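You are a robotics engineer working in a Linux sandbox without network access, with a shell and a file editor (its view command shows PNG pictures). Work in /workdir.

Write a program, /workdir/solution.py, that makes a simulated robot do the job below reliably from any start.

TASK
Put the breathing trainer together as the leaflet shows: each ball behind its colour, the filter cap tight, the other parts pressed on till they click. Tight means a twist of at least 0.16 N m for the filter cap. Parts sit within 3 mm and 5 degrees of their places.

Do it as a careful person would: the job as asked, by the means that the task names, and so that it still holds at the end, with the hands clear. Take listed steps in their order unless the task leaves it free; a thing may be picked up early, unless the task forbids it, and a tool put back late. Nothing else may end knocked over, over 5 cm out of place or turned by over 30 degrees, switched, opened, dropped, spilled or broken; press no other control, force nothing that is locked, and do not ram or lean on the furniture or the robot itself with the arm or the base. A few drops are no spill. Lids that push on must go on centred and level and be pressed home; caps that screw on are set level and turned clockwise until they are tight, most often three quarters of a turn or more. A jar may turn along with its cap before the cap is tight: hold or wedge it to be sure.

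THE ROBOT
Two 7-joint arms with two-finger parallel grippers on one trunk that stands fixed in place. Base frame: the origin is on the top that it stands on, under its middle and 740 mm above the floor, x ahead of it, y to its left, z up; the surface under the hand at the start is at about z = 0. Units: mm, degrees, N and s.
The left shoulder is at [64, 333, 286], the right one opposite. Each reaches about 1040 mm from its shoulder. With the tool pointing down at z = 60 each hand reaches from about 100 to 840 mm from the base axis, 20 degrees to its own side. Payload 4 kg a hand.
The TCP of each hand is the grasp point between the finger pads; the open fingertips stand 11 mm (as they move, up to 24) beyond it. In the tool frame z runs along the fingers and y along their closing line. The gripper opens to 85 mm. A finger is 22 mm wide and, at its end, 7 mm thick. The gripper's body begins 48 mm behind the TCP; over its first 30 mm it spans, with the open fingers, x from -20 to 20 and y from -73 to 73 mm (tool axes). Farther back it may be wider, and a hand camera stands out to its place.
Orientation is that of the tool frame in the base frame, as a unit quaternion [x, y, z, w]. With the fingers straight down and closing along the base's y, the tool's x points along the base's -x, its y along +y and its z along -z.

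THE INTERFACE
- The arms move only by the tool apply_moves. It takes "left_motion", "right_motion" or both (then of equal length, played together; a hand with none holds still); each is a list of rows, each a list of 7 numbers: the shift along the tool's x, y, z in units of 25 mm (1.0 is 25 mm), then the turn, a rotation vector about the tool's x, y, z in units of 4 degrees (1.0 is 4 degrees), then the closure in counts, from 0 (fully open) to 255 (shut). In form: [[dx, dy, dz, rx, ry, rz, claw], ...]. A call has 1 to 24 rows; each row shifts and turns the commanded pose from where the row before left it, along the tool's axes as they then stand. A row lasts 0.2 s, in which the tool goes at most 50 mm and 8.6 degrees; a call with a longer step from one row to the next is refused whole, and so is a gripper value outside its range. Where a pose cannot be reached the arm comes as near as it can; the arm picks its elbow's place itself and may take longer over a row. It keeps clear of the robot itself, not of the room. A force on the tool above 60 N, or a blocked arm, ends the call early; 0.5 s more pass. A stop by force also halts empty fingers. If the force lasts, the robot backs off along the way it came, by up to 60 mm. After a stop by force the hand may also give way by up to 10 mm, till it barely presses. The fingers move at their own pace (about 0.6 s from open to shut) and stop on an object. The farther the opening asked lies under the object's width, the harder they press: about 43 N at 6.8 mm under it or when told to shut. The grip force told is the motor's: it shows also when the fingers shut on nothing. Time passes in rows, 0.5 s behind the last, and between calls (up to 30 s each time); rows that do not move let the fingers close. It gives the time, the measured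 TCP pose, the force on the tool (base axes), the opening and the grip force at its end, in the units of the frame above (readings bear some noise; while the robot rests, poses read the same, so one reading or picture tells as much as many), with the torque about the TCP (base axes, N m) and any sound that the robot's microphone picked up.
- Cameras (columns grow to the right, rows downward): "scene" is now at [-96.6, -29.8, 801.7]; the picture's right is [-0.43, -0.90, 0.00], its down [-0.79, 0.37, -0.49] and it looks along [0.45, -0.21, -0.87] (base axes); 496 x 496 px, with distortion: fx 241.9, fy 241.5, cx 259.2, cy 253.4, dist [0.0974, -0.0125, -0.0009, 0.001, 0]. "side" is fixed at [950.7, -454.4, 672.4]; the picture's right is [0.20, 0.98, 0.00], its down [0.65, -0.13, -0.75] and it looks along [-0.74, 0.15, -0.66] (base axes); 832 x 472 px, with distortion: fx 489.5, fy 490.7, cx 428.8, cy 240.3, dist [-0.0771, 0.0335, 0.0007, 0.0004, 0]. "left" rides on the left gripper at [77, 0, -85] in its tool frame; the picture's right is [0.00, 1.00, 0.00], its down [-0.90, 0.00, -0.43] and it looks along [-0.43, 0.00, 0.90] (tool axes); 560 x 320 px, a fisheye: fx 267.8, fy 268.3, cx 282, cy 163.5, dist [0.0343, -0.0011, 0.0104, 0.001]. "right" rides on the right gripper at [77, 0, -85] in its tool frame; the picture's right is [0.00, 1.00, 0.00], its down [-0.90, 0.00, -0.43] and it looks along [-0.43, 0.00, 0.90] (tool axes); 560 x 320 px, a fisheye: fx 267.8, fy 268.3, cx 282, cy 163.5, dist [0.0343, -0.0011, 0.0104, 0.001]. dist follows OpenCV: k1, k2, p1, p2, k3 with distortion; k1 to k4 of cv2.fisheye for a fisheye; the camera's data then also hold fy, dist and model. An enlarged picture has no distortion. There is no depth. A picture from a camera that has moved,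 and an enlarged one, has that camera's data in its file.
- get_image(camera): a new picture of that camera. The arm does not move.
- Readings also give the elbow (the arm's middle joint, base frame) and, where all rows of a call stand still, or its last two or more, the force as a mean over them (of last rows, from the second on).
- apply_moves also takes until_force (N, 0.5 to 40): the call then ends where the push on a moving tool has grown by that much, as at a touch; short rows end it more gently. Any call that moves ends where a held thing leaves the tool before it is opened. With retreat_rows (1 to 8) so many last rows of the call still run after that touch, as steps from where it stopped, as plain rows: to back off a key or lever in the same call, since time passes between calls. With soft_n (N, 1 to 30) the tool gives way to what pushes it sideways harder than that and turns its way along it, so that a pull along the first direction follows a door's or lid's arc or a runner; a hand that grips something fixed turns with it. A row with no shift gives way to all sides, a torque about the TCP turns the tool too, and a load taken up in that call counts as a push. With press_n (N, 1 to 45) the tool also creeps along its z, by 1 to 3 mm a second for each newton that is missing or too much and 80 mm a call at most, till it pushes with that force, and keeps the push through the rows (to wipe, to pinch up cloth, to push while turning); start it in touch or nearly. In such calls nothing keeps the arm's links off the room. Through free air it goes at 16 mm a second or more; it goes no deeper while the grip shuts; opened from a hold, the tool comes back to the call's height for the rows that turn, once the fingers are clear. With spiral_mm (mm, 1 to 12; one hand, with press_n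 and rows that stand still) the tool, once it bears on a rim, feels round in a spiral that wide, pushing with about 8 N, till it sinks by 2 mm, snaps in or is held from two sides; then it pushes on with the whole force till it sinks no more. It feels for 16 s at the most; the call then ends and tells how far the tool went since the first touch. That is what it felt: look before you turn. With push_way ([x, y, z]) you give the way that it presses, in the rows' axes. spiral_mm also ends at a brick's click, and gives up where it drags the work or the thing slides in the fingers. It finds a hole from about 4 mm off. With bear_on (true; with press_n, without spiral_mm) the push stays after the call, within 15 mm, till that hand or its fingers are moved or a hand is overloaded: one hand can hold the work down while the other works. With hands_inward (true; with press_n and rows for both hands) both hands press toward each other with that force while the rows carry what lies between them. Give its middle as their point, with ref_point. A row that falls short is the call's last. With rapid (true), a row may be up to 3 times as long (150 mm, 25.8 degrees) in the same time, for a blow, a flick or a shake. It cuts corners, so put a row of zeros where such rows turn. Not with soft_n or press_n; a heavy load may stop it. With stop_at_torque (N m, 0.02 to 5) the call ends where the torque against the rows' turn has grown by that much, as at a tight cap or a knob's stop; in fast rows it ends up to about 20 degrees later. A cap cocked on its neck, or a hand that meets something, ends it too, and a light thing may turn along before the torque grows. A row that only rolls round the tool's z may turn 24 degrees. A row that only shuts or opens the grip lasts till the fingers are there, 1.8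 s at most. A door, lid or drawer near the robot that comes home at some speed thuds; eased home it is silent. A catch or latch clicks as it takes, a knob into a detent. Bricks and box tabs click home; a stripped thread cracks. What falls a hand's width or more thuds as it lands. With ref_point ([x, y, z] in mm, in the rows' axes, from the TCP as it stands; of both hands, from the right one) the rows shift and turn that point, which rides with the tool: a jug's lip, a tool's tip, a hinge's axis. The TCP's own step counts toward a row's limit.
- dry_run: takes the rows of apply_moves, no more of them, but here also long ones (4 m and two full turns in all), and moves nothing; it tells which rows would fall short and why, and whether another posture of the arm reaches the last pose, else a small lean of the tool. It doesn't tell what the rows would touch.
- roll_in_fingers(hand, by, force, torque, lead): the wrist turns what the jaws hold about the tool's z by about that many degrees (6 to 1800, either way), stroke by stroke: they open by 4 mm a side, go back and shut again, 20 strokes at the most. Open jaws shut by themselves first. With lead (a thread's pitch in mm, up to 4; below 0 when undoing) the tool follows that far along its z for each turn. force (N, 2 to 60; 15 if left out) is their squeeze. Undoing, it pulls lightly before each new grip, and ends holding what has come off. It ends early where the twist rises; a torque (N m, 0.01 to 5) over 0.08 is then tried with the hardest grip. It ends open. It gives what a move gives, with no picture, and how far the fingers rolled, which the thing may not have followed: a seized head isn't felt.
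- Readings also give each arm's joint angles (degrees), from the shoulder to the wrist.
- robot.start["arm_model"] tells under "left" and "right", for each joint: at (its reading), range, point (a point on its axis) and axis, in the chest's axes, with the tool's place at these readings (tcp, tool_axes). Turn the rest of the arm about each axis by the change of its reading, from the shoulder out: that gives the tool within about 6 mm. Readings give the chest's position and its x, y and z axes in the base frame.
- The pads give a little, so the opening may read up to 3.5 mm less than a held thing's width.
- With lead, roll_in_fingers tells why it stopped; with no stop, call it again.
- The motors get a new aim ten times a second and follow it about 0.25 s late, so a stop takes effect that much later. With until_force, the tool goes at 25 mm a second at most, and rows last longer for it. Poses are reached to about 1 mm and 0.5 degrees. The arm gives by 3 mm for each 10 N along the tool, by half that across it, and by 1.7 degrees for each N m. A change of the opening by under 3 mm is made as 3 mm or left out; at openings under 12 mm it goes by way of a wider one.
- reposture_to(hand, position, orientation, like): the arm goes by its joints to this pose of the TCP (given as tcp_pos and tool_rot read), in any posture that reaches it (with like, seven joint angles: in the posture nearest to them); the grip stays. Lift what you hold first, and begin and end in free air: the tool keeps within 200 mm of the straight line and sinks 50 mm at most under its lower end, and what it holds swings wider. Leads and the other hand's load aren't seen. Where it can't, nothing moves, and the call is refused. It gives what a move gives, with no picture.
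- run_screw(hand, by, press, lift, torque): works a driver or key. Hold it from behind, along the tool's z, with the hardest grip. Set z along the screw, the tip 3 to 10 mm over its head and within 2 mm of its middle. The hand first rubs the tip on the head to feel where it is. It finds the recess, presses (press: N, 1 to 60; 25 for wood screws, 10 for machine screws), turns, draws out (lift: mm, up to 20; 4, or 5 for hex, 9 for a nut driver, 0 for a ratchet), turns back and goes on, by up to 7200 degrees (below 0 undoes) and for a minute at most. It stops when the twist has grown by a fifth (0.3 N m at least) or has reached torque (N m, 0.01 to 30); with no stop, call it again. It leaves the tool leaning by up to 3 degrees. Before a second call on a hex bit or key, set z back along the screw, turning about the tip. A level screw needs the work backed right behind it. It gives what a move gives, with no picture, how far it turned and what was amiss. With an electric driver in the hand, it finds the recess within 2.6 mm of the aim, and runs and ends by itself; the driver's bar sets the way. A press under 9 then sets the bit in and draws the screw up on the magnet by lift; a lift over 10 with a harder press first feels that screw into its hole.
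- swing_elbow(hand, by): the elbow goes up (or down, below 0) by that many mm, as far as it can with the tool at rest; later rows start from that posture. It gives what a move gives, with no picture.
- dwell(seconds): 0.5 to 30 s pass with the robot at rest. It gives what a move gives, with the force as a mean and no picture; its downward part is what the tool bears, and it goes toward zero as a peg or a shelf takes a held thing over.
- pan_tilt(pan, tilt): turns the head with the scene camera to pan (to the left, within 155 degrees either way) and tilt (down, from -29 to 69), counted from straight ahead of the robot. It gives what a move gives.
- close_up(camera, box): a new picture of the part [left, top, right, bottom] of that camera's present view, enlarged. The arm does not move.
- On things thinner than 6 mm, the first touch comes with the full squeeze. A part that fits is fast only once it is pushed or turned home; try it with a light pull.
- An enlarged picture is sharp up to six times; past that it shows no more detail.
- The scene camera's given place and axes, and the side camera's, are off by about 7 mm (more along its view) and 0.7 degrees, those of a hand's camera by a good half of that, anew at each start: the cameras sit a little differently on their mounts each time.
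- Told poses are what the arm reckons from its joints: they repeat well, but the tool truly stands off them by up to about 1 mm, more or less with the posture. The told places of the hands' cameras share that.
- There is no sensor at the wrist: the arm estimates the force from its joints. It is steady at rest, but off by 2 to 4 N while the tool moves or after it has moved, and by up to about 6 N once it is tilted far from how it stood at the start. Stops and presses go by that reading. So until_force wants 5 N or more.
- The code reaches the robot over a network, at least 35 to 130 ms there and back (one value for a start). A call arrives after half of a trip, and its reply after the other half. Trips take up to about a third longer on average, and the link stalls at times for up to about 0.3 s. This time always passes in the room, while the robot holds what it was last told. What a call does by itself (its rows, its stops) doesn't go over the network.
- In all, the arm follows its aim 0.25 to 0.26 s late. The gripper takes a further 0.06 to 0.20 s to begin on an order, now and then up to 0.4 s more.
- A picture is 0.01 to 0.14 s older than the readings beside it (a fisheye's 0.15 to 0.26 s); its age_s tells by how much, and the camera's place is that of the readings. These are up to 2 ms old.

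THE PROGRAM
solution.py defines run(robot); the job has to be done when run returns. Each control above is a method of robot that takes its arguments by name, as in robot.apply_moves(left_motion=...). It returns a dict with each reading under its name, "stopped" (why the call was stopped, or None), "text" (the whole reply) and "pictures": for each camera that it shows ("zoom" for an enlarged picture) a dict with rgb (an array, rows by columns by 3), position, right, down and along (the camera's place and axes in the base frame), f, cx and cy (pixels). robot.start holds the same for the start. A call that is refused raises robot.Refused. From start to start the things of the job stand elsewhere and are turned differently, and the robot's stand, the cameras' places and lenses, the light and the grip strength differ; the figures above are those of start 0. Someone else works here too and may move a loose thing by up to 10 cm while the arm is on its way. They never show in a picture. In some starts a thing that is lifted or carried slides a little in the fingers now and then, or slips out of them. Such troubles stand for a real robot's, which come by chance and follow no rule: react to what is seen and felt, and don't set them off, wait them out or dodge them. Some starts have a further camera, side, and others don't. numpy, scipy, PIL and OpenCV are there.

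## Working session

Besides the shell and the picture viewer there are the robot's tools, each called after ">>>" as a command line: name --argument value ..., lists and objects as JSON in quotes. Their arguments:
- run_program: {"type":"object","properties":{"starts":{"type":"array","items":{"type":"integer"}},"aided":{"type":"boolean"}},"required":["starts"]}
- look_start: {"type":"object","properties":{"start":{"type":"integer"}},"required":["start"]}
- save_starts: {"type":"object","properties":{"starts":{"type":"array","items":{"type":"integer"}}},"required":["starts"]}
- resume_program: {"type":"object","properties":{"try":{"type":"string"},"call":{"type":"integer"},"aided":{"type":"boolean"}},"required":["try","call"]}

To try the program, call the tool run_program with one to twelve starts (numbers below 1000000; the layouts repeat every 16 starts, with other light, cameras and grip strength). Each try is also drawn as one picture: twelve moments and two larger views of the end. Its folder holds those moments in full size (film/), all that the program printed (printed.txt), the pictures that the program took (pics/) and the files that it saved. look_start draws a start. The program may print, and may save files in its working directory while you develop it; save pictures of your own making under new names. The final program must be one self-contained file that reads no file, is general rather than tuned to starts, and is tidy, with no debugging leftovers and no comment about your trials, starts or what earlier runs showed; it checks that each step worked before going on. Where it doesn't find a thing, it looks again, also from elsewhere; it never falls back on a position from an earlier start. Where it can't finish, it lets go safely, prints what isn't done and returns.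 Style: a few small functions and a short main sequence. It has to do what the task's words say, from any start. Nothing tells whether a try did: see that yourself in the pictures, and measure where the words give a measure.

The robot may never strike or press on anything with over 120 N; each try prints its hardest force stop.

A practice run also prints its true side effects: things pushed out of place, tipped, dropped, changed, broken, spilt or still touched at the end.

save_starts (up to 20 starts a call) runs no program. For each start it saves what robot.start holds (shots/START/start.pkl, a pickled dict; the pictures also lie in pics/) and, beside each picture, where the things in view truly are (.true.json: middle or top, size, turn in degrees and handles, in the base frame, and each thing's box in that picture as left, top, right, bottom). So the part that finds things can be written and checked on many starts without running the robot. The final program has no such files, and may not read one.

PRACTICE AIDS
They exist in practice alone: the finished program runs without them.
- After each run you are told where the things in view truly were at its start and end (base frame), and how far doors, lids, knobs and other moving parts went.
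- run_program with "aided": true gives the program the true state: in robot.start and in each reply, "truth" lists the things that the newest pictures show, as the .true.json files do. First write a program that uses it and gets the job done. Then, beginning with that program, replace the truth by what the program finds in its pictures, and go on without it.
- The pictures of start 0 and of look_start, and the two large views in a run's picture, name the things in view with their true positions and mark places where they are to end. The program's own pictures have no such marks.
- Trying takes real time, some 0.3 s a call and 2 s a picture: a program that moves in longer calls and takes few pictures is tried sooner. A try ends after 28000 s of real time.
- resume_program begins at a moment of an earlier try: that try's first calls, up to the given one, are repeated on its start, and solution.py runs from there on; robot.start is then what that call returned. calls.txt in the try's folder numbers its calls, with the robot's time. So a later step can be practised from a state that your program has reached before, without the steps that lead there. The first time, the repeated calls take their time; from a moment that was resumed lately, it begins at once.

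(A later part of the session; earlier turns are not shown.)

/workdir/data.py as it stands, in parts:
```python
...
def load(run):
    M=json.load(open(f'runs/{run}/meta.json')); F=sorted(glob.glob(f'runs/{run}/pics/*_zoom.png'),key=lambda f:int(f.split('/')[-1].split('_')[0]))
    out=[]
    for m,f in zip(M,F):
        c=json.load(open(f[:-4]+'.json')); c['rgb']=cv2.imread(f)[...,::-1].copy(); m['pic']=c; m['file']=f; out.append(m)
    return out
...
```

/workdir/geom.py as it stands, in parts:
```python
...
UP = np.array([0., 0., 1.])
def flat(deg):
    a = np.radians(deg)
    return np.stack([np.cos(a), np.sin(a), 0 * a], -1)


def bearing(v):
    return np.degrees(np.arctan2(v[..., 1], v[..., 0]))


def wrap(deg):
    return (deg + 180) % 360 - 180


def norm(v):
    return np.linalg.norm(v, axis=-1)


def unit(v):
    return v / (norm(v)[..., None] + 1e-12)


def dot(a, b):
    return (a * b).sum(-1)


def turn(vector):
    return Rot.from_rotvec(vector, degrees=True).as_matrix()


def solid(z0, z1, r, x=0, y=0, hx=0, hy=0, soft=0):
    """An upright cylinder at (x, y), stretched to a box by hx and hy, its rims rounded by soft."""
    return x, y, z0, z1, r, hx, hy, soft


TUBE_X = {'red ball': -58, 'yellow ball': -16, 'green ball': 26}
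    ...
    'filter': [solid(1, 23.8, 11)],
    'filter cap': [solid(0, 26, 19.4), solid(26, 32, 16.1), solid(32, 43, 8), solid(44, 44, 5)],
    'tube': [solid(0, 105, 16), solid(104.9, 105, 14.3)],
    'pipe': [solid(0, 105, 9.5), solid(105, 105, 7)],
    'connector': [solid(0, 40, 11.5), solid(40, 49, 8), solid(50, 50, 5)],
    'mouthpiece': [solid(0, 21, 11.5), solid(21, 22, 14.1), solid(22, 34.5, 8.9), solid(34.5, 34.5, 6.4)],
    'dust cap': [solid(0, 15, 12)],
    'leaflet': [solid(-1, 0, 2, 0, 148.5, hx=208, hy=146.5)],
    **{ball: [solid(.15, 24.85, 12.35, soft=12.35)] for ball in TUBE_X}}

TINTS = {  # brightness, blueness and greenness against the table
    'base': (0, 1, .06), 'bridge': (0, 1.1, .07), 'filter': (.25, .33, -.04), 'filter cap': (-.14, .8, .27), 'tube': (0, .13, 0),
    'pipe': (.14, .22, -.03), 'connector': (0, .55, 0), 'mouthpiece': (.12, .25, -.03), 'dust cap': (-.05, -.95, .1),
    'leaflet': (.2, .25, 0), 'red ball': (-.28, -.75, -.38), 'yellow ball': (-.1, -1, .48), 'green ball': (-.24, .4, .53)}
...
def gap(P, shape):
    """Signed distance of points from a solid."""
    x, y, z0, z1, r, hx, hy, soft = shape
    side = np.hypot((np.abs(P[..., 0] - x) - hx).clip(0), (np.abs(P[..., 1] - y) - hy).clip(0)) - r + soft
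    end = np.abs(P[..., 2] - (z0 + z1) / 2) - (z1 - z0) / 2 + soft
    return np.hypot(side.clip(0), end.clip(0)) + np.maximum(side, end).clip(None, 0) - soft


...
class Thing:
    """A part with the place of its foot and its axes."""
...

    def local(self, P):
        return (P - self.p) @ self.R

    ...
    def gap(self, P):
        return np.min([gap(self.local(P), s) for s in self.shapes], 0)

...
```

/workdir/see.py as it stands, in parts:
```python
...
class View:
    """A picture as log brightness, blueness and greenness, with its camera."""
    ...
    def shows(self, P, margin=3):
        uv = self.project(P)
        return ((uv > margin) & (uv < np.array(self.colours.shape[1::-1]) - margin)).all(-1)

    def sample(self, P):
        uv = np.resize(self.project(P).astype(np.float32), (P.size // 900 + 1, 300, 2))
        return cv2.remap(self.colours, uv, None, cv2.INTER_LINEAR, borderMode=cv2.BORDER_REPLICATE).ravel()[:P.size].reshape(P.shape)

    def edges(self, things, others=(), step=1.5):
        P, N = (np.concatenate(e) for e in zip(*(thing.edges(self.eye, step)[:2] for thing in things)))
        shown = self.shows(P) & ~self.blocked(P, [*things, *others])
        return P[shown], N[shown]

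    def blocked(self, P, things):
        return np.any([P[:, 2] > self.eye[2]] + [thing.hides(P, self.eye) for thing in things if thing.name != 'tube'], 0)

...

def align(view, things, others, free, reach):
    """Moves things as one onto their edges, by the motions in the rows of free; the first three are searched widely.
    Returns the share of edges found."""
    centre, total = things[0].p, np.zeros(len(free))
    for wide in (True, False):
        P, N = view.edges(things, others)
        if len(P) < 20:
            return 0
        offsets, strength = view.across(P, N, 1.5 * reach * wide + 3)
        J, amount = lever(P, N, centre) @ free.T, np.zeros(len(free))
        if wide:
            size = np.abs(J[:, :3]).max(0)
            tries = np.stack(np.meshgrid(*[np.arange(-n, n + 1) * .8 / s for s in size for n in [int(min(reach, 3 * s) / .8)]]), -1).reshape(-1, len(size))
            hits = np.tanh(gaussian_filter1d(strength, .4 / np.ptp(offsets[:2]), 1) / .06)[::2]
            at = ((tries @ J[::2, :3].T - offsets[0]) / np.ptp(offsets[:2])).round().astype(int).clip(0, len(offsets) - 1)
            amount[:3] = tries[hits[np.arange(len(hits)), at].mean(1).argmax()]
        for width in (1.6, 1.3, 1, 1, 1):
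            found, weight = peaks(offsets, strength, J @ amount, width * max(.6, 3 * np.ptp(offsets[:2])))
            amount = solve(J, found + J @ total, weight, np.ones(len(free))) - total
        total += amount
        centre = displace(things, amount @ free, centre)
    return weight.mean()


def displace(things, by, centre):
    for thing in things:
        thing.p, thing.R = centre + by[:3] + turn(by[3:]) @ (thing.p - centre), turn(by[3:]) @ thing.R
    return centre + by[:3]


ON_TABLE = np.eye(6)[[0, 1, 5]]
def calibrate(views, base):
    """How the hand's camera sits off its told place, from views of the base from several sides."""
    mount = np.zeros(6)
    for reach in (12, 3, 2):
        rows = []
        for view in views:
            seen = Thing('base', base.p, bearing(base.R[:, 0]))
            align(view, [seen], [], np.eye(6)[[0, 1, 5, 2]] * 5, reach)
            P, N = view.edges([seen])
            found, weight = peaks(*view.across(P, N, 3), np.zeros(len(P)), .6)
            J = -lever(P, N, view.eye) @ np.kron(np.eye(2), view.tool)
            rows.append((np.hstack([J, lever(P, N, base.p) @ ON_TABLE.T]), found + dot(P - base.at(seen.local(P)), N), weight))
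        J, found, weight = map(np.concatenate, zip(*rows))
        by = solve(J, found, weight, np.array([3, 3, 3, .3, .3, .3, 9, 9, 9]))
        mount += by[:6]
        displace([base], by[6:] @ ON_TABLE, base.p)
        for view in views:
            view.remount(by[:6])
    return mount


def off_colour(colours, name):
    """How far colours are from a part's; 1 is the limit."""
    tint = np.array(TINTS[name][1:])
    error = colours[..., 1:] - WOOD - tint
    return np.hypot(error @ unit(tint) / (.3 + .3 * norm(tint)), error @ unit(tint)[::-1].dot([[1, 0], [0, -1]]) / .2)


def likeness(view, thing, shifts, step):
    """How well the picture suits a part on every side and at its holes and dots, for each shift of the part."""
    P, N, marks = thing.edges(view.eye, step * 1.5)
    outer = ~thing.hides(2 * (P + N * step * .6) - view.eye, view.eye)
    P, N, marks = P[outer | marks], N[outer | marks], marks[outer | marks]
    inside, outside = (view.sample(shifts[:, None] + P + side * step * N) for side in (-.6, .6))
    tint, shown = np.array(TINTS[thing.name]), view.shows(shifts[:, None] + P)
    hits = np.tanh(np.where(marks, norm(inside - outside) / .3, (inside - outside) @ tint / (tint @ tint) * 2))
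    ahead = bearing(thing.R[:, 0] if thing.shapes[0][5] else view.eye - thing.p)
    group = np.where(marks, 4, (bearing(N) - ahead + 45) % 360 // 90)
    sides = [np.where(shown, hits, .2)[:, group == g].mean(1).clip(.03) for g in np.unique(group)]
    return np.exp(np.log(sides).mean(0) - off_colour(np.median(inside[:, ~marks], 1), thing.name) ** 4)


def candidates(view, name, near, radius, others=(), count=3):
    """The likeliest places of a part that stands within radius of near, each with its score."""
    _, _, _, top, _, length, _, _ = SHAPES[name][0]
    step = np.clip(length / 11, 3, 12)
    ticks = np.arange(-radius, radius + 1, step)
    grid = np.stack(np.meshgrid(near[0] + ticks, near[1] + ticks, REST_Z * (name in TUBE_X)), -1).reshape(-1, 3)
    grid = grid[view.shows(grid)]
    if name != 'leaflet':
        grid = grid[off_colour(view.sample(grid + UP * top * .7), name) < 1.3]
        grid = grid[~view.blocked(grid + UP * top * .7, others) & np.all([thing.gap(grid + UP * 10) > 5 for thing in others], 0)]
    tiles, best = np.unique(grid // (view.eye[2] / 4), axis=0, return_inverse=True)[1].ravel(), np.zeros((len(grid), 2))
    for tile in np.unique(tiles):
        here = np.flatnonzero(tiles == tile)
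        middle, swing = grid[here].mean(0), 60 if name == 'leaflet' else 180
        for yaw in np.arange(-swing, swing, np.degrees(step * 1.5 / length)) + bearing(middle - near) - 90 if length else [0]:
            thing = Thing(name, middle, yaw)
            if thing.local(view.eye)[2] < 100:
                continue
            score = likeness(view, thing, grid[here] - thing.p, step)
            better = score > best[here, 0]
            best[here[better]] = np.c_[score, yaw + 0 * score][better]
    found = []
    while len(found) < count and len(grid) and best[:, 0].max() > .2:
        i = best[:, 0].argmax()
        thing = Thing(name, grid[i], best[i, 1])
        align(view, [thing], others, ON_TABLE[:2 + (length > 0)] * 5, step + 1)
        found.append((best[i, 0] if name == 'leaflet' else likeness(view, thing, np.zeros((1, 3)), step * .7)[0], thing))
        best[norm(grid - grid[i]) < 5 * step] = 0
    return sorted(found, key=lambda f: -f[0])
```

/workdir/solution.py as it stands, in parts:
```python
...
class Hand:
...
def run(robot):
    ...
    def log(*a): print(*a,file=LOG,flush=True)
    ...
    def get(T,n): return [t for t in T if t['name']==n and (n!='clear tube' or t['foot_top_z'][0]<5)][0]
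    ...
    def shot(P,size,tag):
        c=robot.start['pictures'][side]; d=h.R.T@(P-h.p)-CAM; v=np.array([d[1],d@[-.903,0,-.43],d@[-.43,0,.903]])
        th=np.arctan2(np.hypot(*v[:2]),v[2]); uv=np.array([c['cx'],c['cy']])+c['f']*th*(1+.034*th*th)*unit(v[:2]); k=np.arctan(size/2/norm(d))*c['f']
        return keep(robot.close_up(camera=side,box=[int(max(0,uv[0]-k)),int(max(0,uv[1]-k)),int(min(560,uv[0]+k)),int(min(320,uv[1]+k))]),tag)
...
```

```bash
cd /workdir && cat > arm.py <<'E'


# ---------------------------------------------------------------- the arm

SHOULDER = {'left': np.array([60., 330., 286.]), 'right': np.array([60., -330., 286.])}
UPPER_ARM, FOREARM, WRIST = 420.8, 314.3, 309.5
CAMERA = np.array([77., 0., -85.])
CAMERA_AXES = np.array([[0, 1, 0], [-.903, 0, -.43], [-.43, 0, .903]])


def tool_axes(heading, lean):
    """The tool pointing down with its camera toward the heading, its wrist leaning that way too."""
    h, a = flat(heading + 0. * lean), np.radians(lean + 0. * heading)[..., None]
    x, z = np.cos(a) * h - np.sin(a) * UP, -np.sin(a) * h - np.cos(a) * UP
    return np.stack([x, np.cross(z, x), z], -1)


def tip_length(width):
    return np.sqrt(57.15 ** 2 - (width / 2 - 4.9) ** 2) - 32.8


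def finger_balls(width):
    """The fingers as balls (x, y, z, radius) in the tool's frame."""
    w, tip = width / 2, tip_length(width)
    balls = [(x, w + 3.5, tip - d, 3.6) for x in (-7.5, 0, 7.5) for d in (3.6, 10, 17)]
    balls += [(x, w + 6, tip - d, 6.5) for x in (-5, 5) for d in (24, 32)] + [(0, w + 12, tip - 45, 15), (0, w / 2 + 33, -42, 16)]
    return np.vstack([balls, np.multiply(balls, [1, -1, 1, 1])])


BODY_BALLS = np.array(
    [(x, side * y, z, r) for side in (-1, 1) for x, y, z, r in ((0, 53, -64, 20), (0, 22, -68, 20), (60, 25, -155, 26))]
    + [(0, 0, -68, 20), (78, 0, -93, 26), (-47, 0, -85, 22), (-47, 0, -105, 22), (0, 0, -112, 42), (0, 0, -140, 42)]
    + [(0, 0, z, 48) for z in (-180, -220, -265, -310)])


def rod_gap(P, a, b, radius):
    t = (dot(P - a, b - a) / dot(b - a, b - a)).clip(0, 1)
    return norm(P - a - t[..., None] * (b - a)) - radius


def robot_gap(P):
    """The distance of points from the robot's shoulders and its camera pole."""
    fixed = [solid(0, 335, 50, *s[:2]) for s in SHOULDER.values()] + [solid(0, 70, 55), solid(0, 130, 5, hx=70, hy=25)]
    return np.min([gap(P, s) for s in fixed] + [rod_gap(P, UP * 120, np.array([-170, 0, 700]), 35)], 0)


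class Hand:
    name = 'hand'

    def __init__(self, robot, side):
        self.robot, self.side, self.shoulder = robot, side, SHOULDER[side]
        self.claw, self.clicks, self.load = 0, 0, None
        self.note(robot.start)

    def note(self, reply):
        self.p, self.R = np.array(reply[self.side + '_tcp_pos']), Rot.from_quat(reply[self.side + '_tool_rot']).as_matrix()
        self.width, self.stopped = reply[self.side + '_width'], reply['stopped']
        heard = ' '.join(line for line in reply['text'].splitlines() if line.startswith('heard'))
        self.clicks += heard.count('snap') - heard.count('pop')

    def move(self, p, R=None, step=45., **how):
        """Moves through one pose or several."""
        rows, p0, R0 = [], self.p, self.R
        for p1, R1 in zip(np.reshape(p, (-1, 3)), np.reshape(self.R if R is None else R, (-1, 3, 3))):
            w = Rot.from_matrix(R0.T @ R1).as_rotvec(degrees=True)
            n = int(max(norm(p1 - p0) / step, norm(w) / 8.5)) + 1
            rows += [[*((p1 - p0) @ R0 @ turn(w * i / n) / n / 25), *(w / n / 4), self.claw] for i in range(n)]
            p0, R0 = p1, R1
        self.send(rows, **how)

    def send(self, rows, **how):
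        for i in range(0, len(rows), 24):
            self.note(self.robot.apply_moves(**{self.side + '_motion': np.array(rows[i:i + 24]).tolist()}, **how))
            if self.stopped:
                break

    def still(self, rows=1, **how):
        self.send([[0, 0, 0, 0, 0, 0, self.claw]] * rows, **how)

    def pushing(self, force):
        return dict(press_n=force, push_way=(-UP @ self.R).tolist())

    def grip(self, width):
        self.claw = int(np.clip(255 * (1 - width / 85), 0, 255))
        self.still(2)

    def hides(self, P, eye):
        balls = finger_balls(self.width)
        centres = self.p + balls[:, :3] @ self.R.T - eye
        along = centres @ unit(P - eye).T
        return ((norm(centres)[:, None] ** 2 - along ** 2 < (balls[:, 3:] + .5) ** 2) & (along < norm(P - eye))).any(0)

    def joint_room(self, p, R):
        """How far poses are from the arm's limits with its elbow up, and where the elbow is."""
        wrist = p - WRIST * R[..., 2]
        reach, way = norm(wrist - self.shoulder), unit(wrist - self.shoulder)
        along = ((UPPER_ARM ** 2 - FOREARM ** 2 + reach ** 2) / (2 * reach)).clip(-UPPER_ARM, UPPER_ARM)[..., None]
        elbow = self.shoulder + way * along + unit(UP - way * way[..., 2:]) * np.sqrt(UPPER_ARM ** 2 - along ** 2)
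        fore = unit(wrist - elbow)
        bend = np.degrees(np.arccos(dot(fore, R[..., 2]).clip(-1, 1)))
        roll = np.degrees(np.abs(np.arctan2(dot(fore, R[..., 1]), dot(fore, R[..., 0]))))
        inward = np.degrees(np.arcsin(dot(np.cross(fore, R[..., 2]), unit(np.cross(UP, way))).clip(-1, 1)))
        return np.min([reach - 246, 725 - reach, 2 * (114 - bend), 2 * (inward - 5), 168 - roll], 0), elbow

    def cost(self, p, R, width, things):
        """Grows as poses near the arm's limits, the robot, the table or the things; up to about 10 is safe."""
        balls = np.vstack([finger_balls(width), BODY_BALLS])
        P, radius = p[..., None, :] + np.einsum('...ij,kj->...ki', R, balls[:, :3]), balls[:, 3]
        room, elbow = self.joint_room(p, R)
        own = np.minimum(robot_gap(P), rod_gap(P, self.shoulder, elbow[..., None, :], 48)) - radius
        rest = np.min([thing.gap(P) - radius for thing in things] + [(P[..., 2] - radius) * 10 + 20], 0)
        return 10 * np.exp([-room / 8, (8 - own.min(-1)) / 6, (3 - rest.min(-1)) / 3]).sum(0)

    def polar(self, p, R):
        """A pose as the wrist's bearing and distance from the shoulder, the height, the wrist's roll and the lean."""
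        wrist, heading = p - WRIST * R[:, 2] - self.shoulder, bearing(R[:, 1]) + 90
        lean = np.degrees(np.arcsin(-R[:, 2] @ flat(heading)))
        return np.array([bearing(wrist), norm(wrist[:2]), p[2], wrap(heading - bearing(wrist)), lean])

    def arc(self, a, b):
        """Poses from one polar pose to another."""
        n = int(max(np.abs(b - a) * [(a[1] + b[1]) / 4500, 1 / 40, 1 / 40, 0, 1 / 7]) + abs((b - a)[[0, 3]].sum()) / 7.5) + 2
        q = np.linspace(a, b, n)
        R = tool_axes(q[:, 0] + q[:, 3], q[:, 4])
        p = self.shoulder + flat(q[:, 0]) * q[:, 1:2] + WRIST * R[..., 2]
        return np.c_[p[:, :2], q[:, 2]], R

    def travel(self, p, R, floor, things):
        """Goes up, round the shoulder at the lowest safe height from floor on, and down to the pose."""
        paths = [self.arc(*(self.polar(q + UP * max(0, height - q[2]), axes) for q, axes in ((self.p, self.R), (p, R))))
                 for height in floor + np.arange(0, 250, 50)]
        way, turns = paths[np.argmin([self.cost(*path, self.width, things).max() + i for i, path in enumerate(paths)])]
        self.move(np.vstack([way, p]), np.vstack([turns, R[None]]))

    def park(self):
        start = self.polar(self.p + UP * 120, self.R)
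        self.move(*self.arc(start, np.array([np.clip(start[0], -30, 30), 290, 500, *start[3:]])))
E
cat > job.py <<'E'


# ---------------------------------------------------------------- the job

GRIPS = {  # width, height of the fingertips over the foot, how far the part slides on, opening to press on its top
    'filter': (22, 13, 10, 0), 'filter cap': (39, 9, 22, 0), 'tube': (32, 75, 10, 23), 'pipe': (19, 75, 10, 0),
    'bridge': (38, 10, 8, 0), 'connector': (23, 22, 12, 0), 'mouthpiece': (18, 24, 10, 0), 'dust cap': (24, 3, 12, 0),
    **{ball: (25, 5, 0, 0) for ball in TUBE_X}}
STEPS = [  # the leaflet's order, with the place on the base where each part's foot is brought
    ('filter', (58, -28, 24)), ('filter cap', (58, -28, 26)),
    *[('tube', (x, 26, 20)) for x in TUBE_X.values()], *[(ball, (x, 26, 122)) for ball, x in TUBE_X.items()],
    ('pipe', (62, 26, 20)), ('bridge', (0, 26, 117)),
    ('connector', (58, -28, 52)), ('mouthpiece', (58, -28, 92)), ('dust cap', (58, -28, 114))]
THREAD_TURN, THREAD_DEPTH = 1080, 6


class Stuck(Exception):
    pass


def grasp_point(foot, R, name):
    width, tips = GRIPS[name][:2]
    return foot + UP * (tips + 11 * np.abs(R[..., 2, 0]) - 8 * R[..., 2, 2])[..., None] - R[..., 2] * (tip_length(width) - 8)


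class Job:
    def __init__(self, robot):
        self.robot, self.hand, self.mount = robot, None, np.zeros(6)
        self.base, self.built, self.loose = None, [], []

    def things(self, but=None):
        return [thing for thing in [self.base, *self.built, *self.loose] if thing is not but]

    # Looking

    def look_round(self):
        """Finds the base and the leaflet with the head, and gives the job to the nearer hand."""
        camera = self.robot.start['pictures']['scene']
        box = [int(c + side * .6 * camera['f']) for side in (-1, 1) for c in (camera['cx'], camera['cy'])]
        for pan in (None, -25, 25, 0, -55, 55):
            if pan is not None:
                self.robot.pan_tilt(pan=pan, tilt=52)
            view = View(self.robot.close_up(camera='scene', box=box)['pictures']['zoom'])
            self.base = self.base or spot(view, 'base', np.array([300, 0, 0]), 700)
            leaflet = self.base and spot(view, 'leaflet', self.base.p, 450)
            if leaflet:
                self.loose.append(leaflet)
                break
        if not self.base:
            raise Stuck('I cannot see the base')
        sides = ['left', 'right'][::1 if self.base.p[1] > 0 else -1]
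        self.hand = Hand(self.robot, sides[0])
        Hand(self.robot, sides[1]).park()

    def look(self, at, size):
        """An enlarged picture from the hand's camera, size mm wide at that point."""
        hand = self.hand
        hand.still()
        camera = self.robot.start['pictures'][hand.side]
        ray, limit = CAMERA_AXES @ ((at - hand.p) @ hand.R - CAMERA), np.array(camera['rgb'].shape[1::-1])
        middle = [camera['cx'], camera['cy']] + camera['f'] * np.arctan2(norm(ray[:2]), ray[2]) * unit(ray[:2])
        box = middle.clip(20, limit - 20) + np.array([[-1], [1]]) * camera['f'] * np.arctan(size / 2 / norm(ray))
        reply = self.robot.close_up(camera=hand.side, box=box.clip(0, limit).astype(int).ravel().tolist())
        return View(reply['pictures']['zoom'], hand.R, self.mount)

    def view_of(self, at, distance, size, side, lean, floor):
        """Takes the camera to that distance from a point, about side degrees round from straight beyond it, and looks."""
        hand = self.hand
        headings, leans = np.meshgrid(np.arange(0, 360, 15.), np.arange(-46, 30, 5.))
        R = tool_axes(headings, leans)
        ray = R @ [-.27, 0, .963]
        p = at - ray * distance - R @ CAMERA
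        sight = at - ray[..., None, :] * np.linspace(40, distance, 10)[:, None]
        cost = hand.cost(p, R, 85, self.things()) + (floor - p[..., 2]).clip(0) + (60 - robot_gap(sight).min(-1)).clip(0) / 10
        cost += (wrap(headings - bearing(at - hand.shoulder) - side) / 40) ** 2 + ((leans - lean) / 8) ** 2
        best = np.unravel_index(cost.argmin(), cost.shape)
        self.travel(p[best], R[best], max(floor, 190))
        return self.look(at, size)

    def travel(self, p, R, floor=190):
        hand = self.hand
        hand.travel(p, R, max(floor, 165 + norm(hand.load[0])) if hand.load else floor, self.things())

    def calibrate(self):
        for _ in range(3):
            views = []
            for distance, side, lean in ((420, -90, -15), (240, -100, 0), (240, 0, 0), (240, 100, 0), (420, 90, -15)):
                view = self.view_of(self.base.p + UP * 20, distance, 230, side, lean, 135)
                seen = spot(view, 'base', self.base.p, 40)
                if seen:
                    views.append(view)
                    self.base = seen
                else:
                    self.find_base()
            if len(views) > 3:
                mount, misfit = calibrate(views, self.base)
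                if misfit < 2.5:
                    self.mount = mount
                    return
        raise Stuck('I cannot get a steady view of the base')

    def sweep(self, near=None):
        """Views of the table: round a point first, then all round the shoulder, from two sides in turn."""
        shoulder = self.hand.shoulder * [1, 1, 0]
        inward = -np.sign(shoulder[1])
        spots = [(shoulder + r * flat(inward * angle), side * inward) for r, angle, side in (
            (220, 110, -30), (250, 60, 30), (240, 0, 0), (230, -55, 0), (420, -38, 90), (470, -8, -90), (380, 75, 90), (420, 30, -110))]
        spots += [(at + 40 * flat(100. * i), side + (70 if side <= 0 else -150)) for i, (at, side) in enumerate(spots)]
        if near is not None:
            spots = [(near, 0), (near, 90)] + sorted(spots, key=lambda s: norm(s[0] - near))
        for at, side in spots:
            yield self.view_of(at * [1, 1, 0] + UP * 30, 460, 400, side, 10, 290)

    def search(self, names, near=None):
        names = sorted(names, key=list(TINTS).index)
        for view in self.sweep(near):
            for name in list(names):
                part = spot(view, name, view.eye, 600, self.things())
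                if part:
                    self.loose.append(part)
                    names.remove(name)
            if not names:
                return
        raise Stuck('I cannot find the ' + ' and the '.join(names))

    def find_base(self):
        for view in self.sweep(self.base.p):
            seen = spot(view, 'base', view.eye, 600, self.loose)
            if seen:
                displace([self.base, *self.built], np.r_[seen.p - self.base.p, UP * wrap(seen.yaw() - self.base.yaw())], self.base.p)
                return
        raise Stuck('I cannot find the base')

    def follow_base(self, view, in_front):
        """Brings the base's place up to date and tells how far it moved; if it is not in the view, looks for it."""
        was, shown = self.base.p, [self.base] + [part for part in self.built if part.name not in TUBE_X]
        hidden = [part for part in self.built if part.name in TUBE_X]
        align(view, shown, in_front, np.vstack([ON_TABLE * 5, np.eye(6)[2] * .3]), 8, hidden)
        if confirmed(view, self.base, self.built + in_front):
            return norm(self.base.p - was)
        self.find_base()
        return np.inf

    def survey(self):
        self.search([name for name, _ in STEPS])
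        balls = np.array([part.p for part in self.loose if part.name in TUBE_X])
        self.loose.append(Thing('rest', balls.mean(0) * [1, 1, 0], bearing(balls[0] - balls[1])))

    # Handling

    def plan(self, part, seat):
        """The tool's axes for taking a part and for setting it on, with one lean for both so that it stays upright."""
        hand, width, things = self.hand, GRIPS[part.name][0], self.things(but=part)
        leans, keyed = np.arange(-35, 36, 5.)[:, None], part.name == 'bridge'
        headings = part.yaw() + np.arange(0, 360, 180 if keyed else 10)
        axes = [tool_axes(headings + by, leans) for by in (0, self.base.yaw() - part.yaw())]
        take, put = (hand.cost(grasp_point(foot, R, part.name), R, width + 14, things)
                     for foot, R in zip((part.p, self.base.at(seat)), axes))
        cost = take[:, :, None] + put[:, None] + ((leans / 10) ** 2 * (1 + (leans < 0)))[..., None] + keyed * 1e6 * (1 - np.eye(len(headings)))
        lean, i, j = np.unravel_index(cost.argmin(), cost.shape)
        return axes[0][lean, i], axes[1][lean, j]

    def resight(self, part, radius):
        """Looks at a part below the hand and tells whether it is where it was thought to be."""
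        height = part.shapes[0][3]
        view = self.look(part.p + UP * height / 2, 200 if part.name == 'bridge' else 130)
        seen = spot(view, part.name, part.p, radius, self.things(but=part), .45)
        if not seen:
            self.loose.remove(part)
            return False
        self.loose[self.loose.index(part)] = seen
        return norm(seen.p - part.p) < 2.5

    def pick(self, name, seat):
        """Takes a part once it stands still, and returns it with the tool's axes for setting it on."""
        hand, width, last = self.hand, GRIPS[name][0], self.base.p
        for _ in range(12):
            if not self.nearest(name, last):
                self.search([name], last)
            part = self.nearest(name, last)
            last, (R, R_seat) = part.p, self.plan(part, seat)
            hand.claw = int(255 - 3 * (width + 16))
            self.travel(grasp_point(part.p, R, name) + UP * 70, R)
            if not self.resight(part, 60):
                continue
            part = self.nearest(name, last)
            hand.move(grasp_point(part.p, R, name) + UP * 35, R)
            hand.move(grasp_point(part.p, R, name), R, until_force=15)
            if not hand.stopped and self.between_fingers(part):
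                hand.grip(width - 8)
                if -4 < hand.width - width < 2:
                    self.loose.remove(part)
                    part.p = part.p - hand.R[:, 1] * dot(part.p - hand.p, hand.R[:, 1])
                    hand.load = (part.p - hand.p) @ hand.R, hand.R.T @ part.R
                    return part, R_seat
                hand.grip(width + 16)
            hand.move(hand.p + UP * 70)
        raise Stuck('I cannot get hold of the ' + name)

    def nearest(self, name, to):
        return min([part for part in self.loose if part.name == name], key=lambda part: norm(part.p - to), default=None)

    def between_fingers(self, part):
        was, view = part.p, self.look(part.p + UP * part.shapes[0][3] / 2, 200 if part.name == 'bridge' else 110)
        align(view, [part], [self.hand], ON_TABLE[:2 + (part.name == 'bridge')] * 5, 6)
        return norm(part.p - was) < 2.5 and confirmed(view, part, [self.hand])

    def holding(self, part):
        """Whether the part is still in the fingers; if so it is placed where they carry it."""
        hand = self.hand
        part.p, part.R = hand.p + hand.R @ hand.load[0], hand.R @ hand.load[1]
        return hand.width > GRIPS[part.name][0] - 5

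    def aim(self, part, seat, R):
        """Brings the held part over its seat, looks at both, and returns the pose that seats it; None if it fell."""
        hand, over = self.hand, UP * (GRIPS[part.name][2] + 30)
        for _ in range(8):
            p, R = self.seating(part, seat, R)
            if norm((p - hand.p)[:2]) > 10 or norm(R - hand.R).max() > .2:
                self.travel(p + over, R)
            else:
                hand.move(p + over, R)
            view = self.look(self.base.at(seat) / 2 + self.base.p / 2 + UP * 10, 230)
            if not self.holding(part):
                return None
            was = part.p
            align(view, [part], [hand], np.vstack([np.eye(6)[:3] * 3, np.r_[0, 0, 0, hand.R[:, 1] * 2]]), 8)
            hand.load = (part.p - hand.p) @ hand.R, hand.R.T @ part.R
            if self.follow_base(view, [hand, part]) < 3 and norm(part.p - was) < 3 and norm(hand.p - p - over) < 5:
                return self.seating(part, seat, R)
        raise Stuck('I cannot line up the ' + part.name)

    def seating(self, part, seat, R):
        """The tool's pose near the axes R at which the held part sits upright in its seat."""
        offset, axes = self.hand.load
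        tilt = np.degrees(np.cross(R @ axes[:, 2], UP))
        R = turn(tilt * (norm(tilt) > 2.5 and part.name not in TUBE_X)) @ R
        if part.name == 'bridge':
            R = turn(UP * wrap(self.base.yaw() - bearing(R @ axes[:, 0]))) @ R
        return self.base.at(seat) - R @ offset, R

    def set_on(self, part, seat, R):
        """Slides the held part onto its seat with a light push and returns the hand's height when home; None if it fell."""
        hand, entry = self.hand, GRIPS[part.name][2]
        for attempt in range(4):
            pose = self.aim(part, seat, R)
            if not pose:
                return None
            p, R = pose
            hand.move(p + UP * (entry + 3 * (entry > 0)), R, step=20)
            if entry:
                hand.still(8 + entry // 2, **hand.pushing(12), **({'spiral_mm': 4} if attempt else {}))
            if not self.holding(part):
                return None
            if hand.p[2] - p[2] < max(entry * .7, 2):
                return p[2]
        raise Stuck(f'the {part.name} does not go on')

    def release(self):
        hand = self.hand
        hand.load = None
        hand.grip(hand.width + 13)
        hand.move(hand.p + UP * 45)

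    def press(self, home, forces, clicks):
        """Pushes harder and harder, until the part clicks or the hand sinks past its home height."""
        hand = self.hand
        for force in forces:
            if hand.clicks > clicks or hand.p[2] < home - 3:
                break
            hand.still(4, **hand.pushing(force))

    def press_top(self, part, clicks):
        """Presses a part home with the fingertips on its top."""
        hand, opening = self.hand, GRIPS[part.name][3]
        headings, leans = np.meshgrid(part.yaw() + np.arange(0, 360, 10.), np.arange(0, 31, 3.))
        R = tool_axes(headings, leans)
        top = part.p + UP * max(shape[3] for shape in part.shapes)
        p = top - R[..., 2] * tip_length(opening) - R[..., 0] * leans[..., None].clip(0, 9) + UP * 6
        best = np.unravel_index((hand.cost(p, R, opening, self.things(but=part)) + (leans / 2) ** 2).argmin(), leans.shape)
        hand.grip(opening)
        self.travel(p[best], R[best])
        hand.still(6, **hand.pushing(15))
        self.press(top[2] + tip_length(opening) - 8, (30, 40, 45, 45), clicks)
        if hand.clicks <= clicks:
            hand.move(hand.p - UP * 3, step=1)
        hand.move(hand.p + UP * 45)

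    def stroke(self, foot):
        """The longest clockwise turn of the hand round the filter cap that takes little lean."""
        hand, best = self.hand, (np.inf, None)
        things = [thing for thing in self.things() if thing.name not in ('filter', 'filter cap')]
        for lean in np.arange(0, 33, 4.):
            R = tool_axes(bearing(foot - hand.shoulder) + np.arange(160, -161, -8.), lean)
            free = hand.cost(grasp_point(foot, R, 'filter cap'), R, 54, things) < 12
            run = max((run[free[run]] for run in np.split(np.arange(len(R)), np.flatnonzero(~free))), key=len)
            if len(run) > 3:
                best = min(best, (THREAD_TURN / 8 / (len(run) - 1) + (lean / 10) ** 2, R[run]), key=lambda b: b[0])
        if best[1] is None:
            raise Stuck('there is no room to turn the filter cap')
        return best[1]

    def tighten(self, cap, seat):
        """Turns the cap on, stroke by stroke, pressing the base to the table, until the twist stops it twice."""
        hand, turned, R = self.hand, 0, self.stroke(cap.p)
        foot = lambda: self.base.at(seat - UP * THREAD_DEPTH * min(turned / THREAD_TURN, 1))
        while turned < THREAD_TURN + 400:
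            yaw = self.base.yaw()
            hand.grip(53)
            self.travel(grasp_point(foot(), R[0], cap.name) + UP * 40, R[0], 90)
            cap.p = foot()
            if self.follow_base(self.look(self.base.p + UP * 20, 230), [hand]) > 4:
                R = self.stroke(foot())
                continue
            turned += wrap(self.base.yaw() - yaw)
            hand.move(grasp_point(foot(), R[0], cap.name), R[0], step=20)
            hand.grip(31)
            hand.still(3, **hand.pushing(20))
            done, stops = 0, []
            while done < len(R) * 8 - 16 and len(stops) < 8:
                rest = R[int(done / 8 + 1.5):]
                P = grasp_point(foot(), rest, cap.name)
                hand.move(np.c_[P[:, :2], hand.p[2] + 0 * P[:, 2]], rest, **hand.pushing(20), stop_at_torque=.3)
                done = (bearing(R[0, :, 1]) - bearing(hand.R[:, 1]) + 20) % 360 - 20
                if not hand.stopped:
                    break
                stops.append(done)
                if len(stops) > 1 and stops[-1] - stops[-2] < 25 and turned + done > THREAD_TURN - 150:
                    cap.p = self.base.at(seat - UP * THREAD_DEPTH)
                    return
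            if done < 10:
                break
            turned += done
        raise Stuck('the filter cap does not get tight')

    def ball_inside(self, ball):
        """Looks straight down the ball's tube."""
        ball.p = ball.p * [1, 1, 0] + UP * 30
        view = self.view_of(ball.p, 290, 100, 0, -16, 190)
        return off_colour(np.median(view.sample(ball.p + UP * 15 + 6 * flat(np.arange(0, 360, 20))), 0), ball.name) < 1.3

    def fit(self, name, seat):
        """Does one step of the leaflet."""
        hand, seat = self.hand, np.array(seat, float)
        for _ in range(4):
            part, R = self.pick(name, seat)
            clicks = hand.clicks
            home = self.set_on(part, seat, R)
            if home is not None:
                part = Thing(name, self.base.at(seat), self.base.yaw())
                self.built.append(part)
                if self.fasten(part, seat, home, clicks):
                    return
                self.built.remove(part)
            hand.load = None
            self.search([name], hand.p)
        raise Stuck(f'the {name} keeps falling')

    def fasten(self, part, seat, home, clicks):
        """Makes fast a part that the hand holds on its seat, lets it go and tells whether it stayed there."""
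        hand = self.hand
        if part.name in TUBE_X:
            self.release()
            return self.ball_inside(part)
        if part.name == 'filter':
            self.press(home + 4, (16, 22, 28), clicks)
        elif part.name == 'filter cap':
            self.release()
            self.tighten(part, seat)
        else:
            self.press(home, (18, 26, 35, 45), clicks)
        self.release()
        for _ in range(3):
            if part.name.startswith('filter') or hand.clicks > clicks:
                return True
            self.press_top(part, clicks)
        raise Stuck(f'the {part.name} does not click')

    def finish(self):
        """Sets down whatever is still held and takes the hand clear."""
        hand = self.hand
        if hand and hand.load:
            self.release()
        if hand:
            hand.move(hand.p + UP * max(0, 260 - hand.p[2]))


def run(robot):
    job, left = Job(robot), list(STEPS)
    try:
        job.look_round()
        job.calibrate()
        job.survey()
        while left:
            job.fit(*left[0])
            left.pop(0)
    except (Stuck, robot.Refused) as why:
        print(f'Stopped: {why}. Not done: ' + ', '.join(name for name, _ in left))
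    job.finish()
E
python - <<'E'
s=open('/workdir/geom.py').read()
a=s.index("TINTS = {"); b=s.index("WOOD =")
s=s[:a]+'''TINTS = {  # brightness, blueness and greenness against the table; the least mistakable parts first
    'base': (0, 1, .06), 'leaflet': (.2, .25, 0), 'bridge': (0, 1.1, .07), 'filter cap': (-.14, .8, .27), 'dust cap': (-.05, -.95, .1),
    'red ball': (-.28, -.75, -.38), 'yellow ball': (-.1, -1, .48), 'green ball': (-.24, .4, .53), 'connector': (0, .55, 0),
    'pipe': (.14, .22, -.03), 'filter': (.25, .33, -.04), 'mouthpiece': (.12, .25, -.03), 'tube': (0, .13, 0)}
'''+s[b:]
s=s.replace("    'leaflet': [solid(-1","    'rest': [solid(0, 11, 4, hx=71, hy=18)],\n    'leaflet': [solid(-1")
s=s.replace("    def local(self, P):","    def yaw(self):\n        return bearing(self.R[:, 0])\n\n    def local(self, P):")
s=s.replace("return np.min([gap(self.local(P), s) for s in self.shapes], 0)","P = self.local(P)\n        return np.min([gap(P, s) for s in self.shapes if s[3] > s[2]], 0)")
open('/workdir/geom.py','w').write(s)
s=open('/workdir/see.py').read()
s=s.replace("def align(view, things, others, free, reach):","def align(view, things, others, free, reach, riders=()):").replace("displace(things, amount @ free, centre)","displace([*things, *riders], amount @ free, centre)")
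s=s.replace("bearing(base.R[:, 0])","base.yaw()")
s=s.replace("    mount = np.zeros(6)\n    for reach in (12, 3, 2):\n        rows = []\n","    mount = np.zeros(6)\n    for reach in (15, 3, 2):\n        rows, misfit = [], 0\n")
s=s.replace("            P, N = view.edges([seen])\n","            misfit = max(misfit, norm(seen.p - base.p))\n            P, N = view.edges([seen])\n").replace("    return mount\n","    return mount, misfit\n")
a=s.index("def likeness"); b=s.index("def candidates")
s=s[:a]+'''def contrasts(view, thing, shifts, step):
    """The outline and marks of a part, and for each of its shifts how well the picture changes across them, and the colours inside."""
    P, N, marks = thing.edges(view.eye, step * 1.5)
    use = marks | ~thing.hides(2 * (P + N * step * .6) - view.eye, view.eye)
    P, N, marks, tint = P[use], N[use], marks[use], np.array(TINTS[thing.name])
    inside, outside = (view.sample(shifts[:, None] + P + side * step * N) for side in (-.6, .6))
    hits = np.tanh(np.where(marks, norm(inside - outside) / .3, (inside - outside) @ tint / (tint @ tint) * 2))
    return P, N, marks, hits, inside


def likeness(view, thing, shifts, step):
    """How well the picture suits a part on every side and at its holes and dots, for each shift of the part."""
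    P, N, marks, hits, inside = contrasts(view, thing, shifts, step)
    hits = np.where(view.shows(shifts[:, None] + P), hits, .2)
    ahead = thing.yaw() if thing.shapes[0][5] else bearing(view.eye - thing.p)
    group = np.where(marks, 4, (bearing(N) - ahead + 45) % 360 // 90)
    sides = [hits[:, group == g].mean(1).clip(.03) for g in np.unique(group)]
    return np.exp(np.log(sides).mean(0) - off_colour(np.median(inside[:, ~marks], 1), thing.name) ** 4)


def confirmed(view, thing, others):
    """Whether a part shows where it is thought to be, as far as the others leave it in sight."""
    P, N, _, hits, _ = contrasts(view, thing, np.zeros((1, 3)), 2)
    shown = view.shows(P) & ~view.blocked(P + 2 * N, others) & ~view.blocked(P - 2 * N, others)
    return shown.sum() > 4 and hits[0, shown].mean() > .4


'''+s[b:]+'''

def spot(view, name, near, radius, others=(), least=None):
    """The part of that name in the view, or None. Pale parts and the bridge are easily mistaken, so they need a higher score."""
    least = least or (.45 if name in ('base', 'leaflet', 'filter cap', 'dust cap', *TUBE_X) else .66)
    found = candidates(view, name, near, radius, others)
    return found[0][1] if found and found[0][0] > least else None
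'''
open('/workdir/see.py','w').write(s)
E
cat > dev.py <<'E'


# ---- development logging
import re as _re, time as _time, json as _json, traceback as _tb, pickle as _pk
np.set_printoptions(precision=1, suppress=True, linewidth=200)
_L = {}
def _log(*a):
    print(*a, file=_L['f'], flush=True)
_NAME = {'trainer base': 'base', 'top bridge': 'bridge', 'air filter': 'filter', 'clear tube': 'tube', 'air pipe': 'pipe', 'ribbed connector': 'connector'}
def _err(t):
    T = [u for u in _L.get('truth') or [] if _NAME.get(u['name'], u['name']) == t.name]
    if not T: return ''
    c = t.at(UP * max(s[3] for s in t.shapes) / 2); u = min(T, key=lambda u: norm(c - u['centre']))
    return f"err{c - u['centre']} tilt{u['tilt']}"
class _Robot:
    def __init__(s, r): s.r, s.start, s.Refused, s.n = r, r.start, r.Refused, 0
    def __getattr__(s, k):
        def call(**a):
            r = getattr(s.r, k)(**a); s.n += 1
            if k == 'close_up':
                _L['truth'] = r.get('truth'); j = _L['job']; h = j.hand
                _L['meta'].append(dict(tag=_L.get('tag'), truth=r.get('truth'), p=h and h.p.tolist(), R=h and h.R.tolist(), w=h and h.width, mount=j.mount.tolist(), n=s.n))
                _json.dump(_L['meta'], open('meta.json', 'w'))
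            if k == 'apply_moves':
                side = 'left' if 'left_motion' in a else 'right'
                extra = [l[:150] for l in r['text'].split('\n') if l and not _re.match(r'(t:|left_|right_|chest|head)', l)]
                how = {k: v for k, v in a.items() if k not in (side + '_motion', 'push_way')}
                if how or extra:
                    _log(f"      #{s.n} t{r['t']}", np.array(r[side + '_tcp_pos']), 'w', r[side + '_width'], r[side + '_grasp_force'], 'F', np.array(r[side + '_ft_force']), 'Tz', r[side + '_ft_torque'][2], *[f'{k}={v}' for k, v in how.items()], *extra)
            return r
        return call
def _wrap(owner, name, show):
    old = owner[name] if isinstance(owner, dict) else getattr(owner, name)
    def new(*a, **k):
        out = old(*a, **k); m = show(out, *a)
        if m: _log(m)
        return out
    owner.__setitem__(name, new) if isinstance(owner, dict) else setattr(owner, name, new)
def _lean(R): return f'H{wrap(bearing(R[:, 1]) + 90):.0f} L{np.degrees(np.arcsin(-R[:, 2] @ flat(bearing(R[:, 1]) + 90))):.0f}'
_wrap(globals(), 'candidates', lambda o, v, n, *a: o and o[0][0] > .3 and f"    #{_L['r'].n} cand {n} {o[0][0]:.2f} {o[0][1].p} {o[0][1].yaw():.0f} {_err(o[0][1])}")
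_wrap(globals(), 'calibrate', lambda o, *a: f'  mount {o[0].round(2).tolist()} misfit {o[1]:.1f}')
def _conf(o, view, t, others):
    P, N, _, hits, _ = contrasts(view, t, np.zeros((1, 3)), 2); shown = view.shows(P) & ~view.blocked(P + 2 * N, others) & ~view.blocked(P - 2 * N, others)
    return f"    #{_L['r'].n} conf {t.name} {hits[0, shown].mean() if shown.any() else 0:.2f} n{shown.sum()} {t.p} {t.yaw():.1f} {_err(t)}"
_wrap(globals(), 'confirmed', _conf)
_align = align
def align(view, things, *a):
    t = things[0]; p = t.p; q = _align(view, things, *a); h = _L['job'].hand
    if h and h.load and t.name != 'base' and len(a[1]) == 4:
        fw = np.cross(h.R[:, 1], UP); d = t.p - p
        _log(f'    inhand {t.name} q{q:.2f} fwd {d @ fw:.1f} side {d @ h.R[:, 1]:.1f} z {d[2]:.1f} pitch {np.degrees(t.R[:, 2] @ fw):.1f} {_err(t)}')
    return q
_wrap(Job, 'plan', lambda o, j, part, seat: f'  plan {part.name} {_lean(o[0])} -> {_lean(o[1])} cost {j.hand.cost(grasp_point(part.p, o[0], part.name), o[0], GRIPS[part.name][0] + 14, j.things(but=part)):.1f}')
_wrap(Job, 'stroke', lambda o, *a: f'  stroke {_lean(o[0])} span {8 * len(o) - 8}')
_wrap(Job, 'aim', lambda o, *a: f'  aim {o and o[0]}')
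_wrap(Job, 'ball_inside', lambda o, *a: f'  ball inside {o}')
_wrap(Job, 'press_top', lambda o, *a: '  PRESS_TOP')
_wrap(Hand, 'travel', lambda o, h, p, R, *a: norm(h.p - p) > 3 and f'  TRAVEL MISS {h.p} {p} {_lean(R)}')
_fit = Job.fit
def _f(j, name, seat):
    _L['tag'] = name; _log(f"== {name} #{_L['r'].n} cpu {_time.process_time():.0f}"); _fit(j, name, seat)
Job.fit = _f
_init = Job.__init__
def _i(j, r): _init(j, r); _L['job'] = j
Job.__init__ = _i
_run = run
def run(robot):
    _L.update(f=open('log.txt', 'w'), meta=[], r=_Robot(robot), tag='start')
    try: _run(_L['r'])
    except Exception: _log(_tb.format_exc()); print(_tb.format_exc()[-600:])
    _log('END clicks', _L['job'].hand.clicks, 'cpu', _time.process_time()); print('clicks', _L['job'].hand.clicks)
E
cat > build.sh <<'E'
(cat geom.py; sed 1d see.py; cat arm.py job.py) > core.py
if [ "$1" = final ]; then cp core.py solution.py; else cat core.py dev.py > solution.py; fi
python -c "import solution" && wc -l core.py
E
sh build.sh
```

```text
857 core.py
```

>>> run_program --starts '[17]' --aided true

```text
start 17: the program ran to its end; ended at 618 s after 378 calls; force stops 0; side effects: none; picture: runs/013_start17/film.png
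truly, at the start (base frame, mm): trainer base middle [285.0, -311.0, 17.0], turned -32.0 degrees; red ball middle [148.0, -245.0, 22.0], turned 64.0 degrees; yellow ball middle [58.0, -202.0, 22.0], turned 64.0 degrees; green ball middle [103.0, -223.0, 22.0], turned 64.0 degrees; air filter middle [350.0, -490.0, 12.0], turned 46.0 degrees; clear tube middle [164.0, -145.0, 53.0], turned -23.0 degrees; clear tube middle [210.0, -110.0, 53.0], turned -55.0 degrees; clear tube middle [232.0, -12.0, 53.0], turned -75.0 degrees; air pipe middle [401.0, -279.0, 53.0], turned -45.0 degrees; top bridge middle [553.0, -469.0, 11.0], turned -63.0 degrees; filter cap middle [413.0, -419.0, 22.0], turned 66.0 degrees; ribbed connector middle [448.0, -571.0, 25.0], turned -76.0 degrees; mouthpiece middle [185.0, -473.0, 17.0], turned -46.0 degrees; dust cap middle [311.0, -617.0, 8.0], turned -76.0 degrees; leaflet middle [550.0, -197.0, 133.0], turned -40.0 degrees
truly, at the end (base frame, mm): trainer base middle [282.0, -314.0, 17.0], turned -27.0 degrees; red ball middle [241.0, -264.0, 43.0], turned -34.0 degrees; yellow ball middle [279.0, -283.0, 43.0], turned -54.0 degrees; green ball middle [317.0, -302.0, 43.0], turned -63.0 degrees; air filter middle [322.0, -364.0, 37.0], turned 69.0 degrees; clear tube middle [279.0, -284.0, 73.0], turned -110.0 degrees; clear tube middle [317.0, -302.0, 73.0], turned -96.0 degrees; clear tube middle [241.0, -265.0, 73.0], turned -116.0 degrees; air pipe middle [349.0, -319.0, 73.0], turned -62.0 degrees; top bridge middle [293.0, -291.0, 128.0], turned -26.0 degrees; filter cap middle [321.0, -364.0, 42.0], turned 72.0 degrees; ribbed connector middle [321.0, -364.0, 77.0], turned -37.0 degrees; mouthpiece middle [322.0, -364.0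, 109.0], turned 68.0 degrees; dust cap middle [322.0, -364.0, 123.0], turned -2.0 degrees; leaflet middle [550.0, -197.0, 133.0], turned -40.0 degrees; ball rest middle [104.0, -224.0, 6.0], turned -26.0 degrees
clicks 8
```

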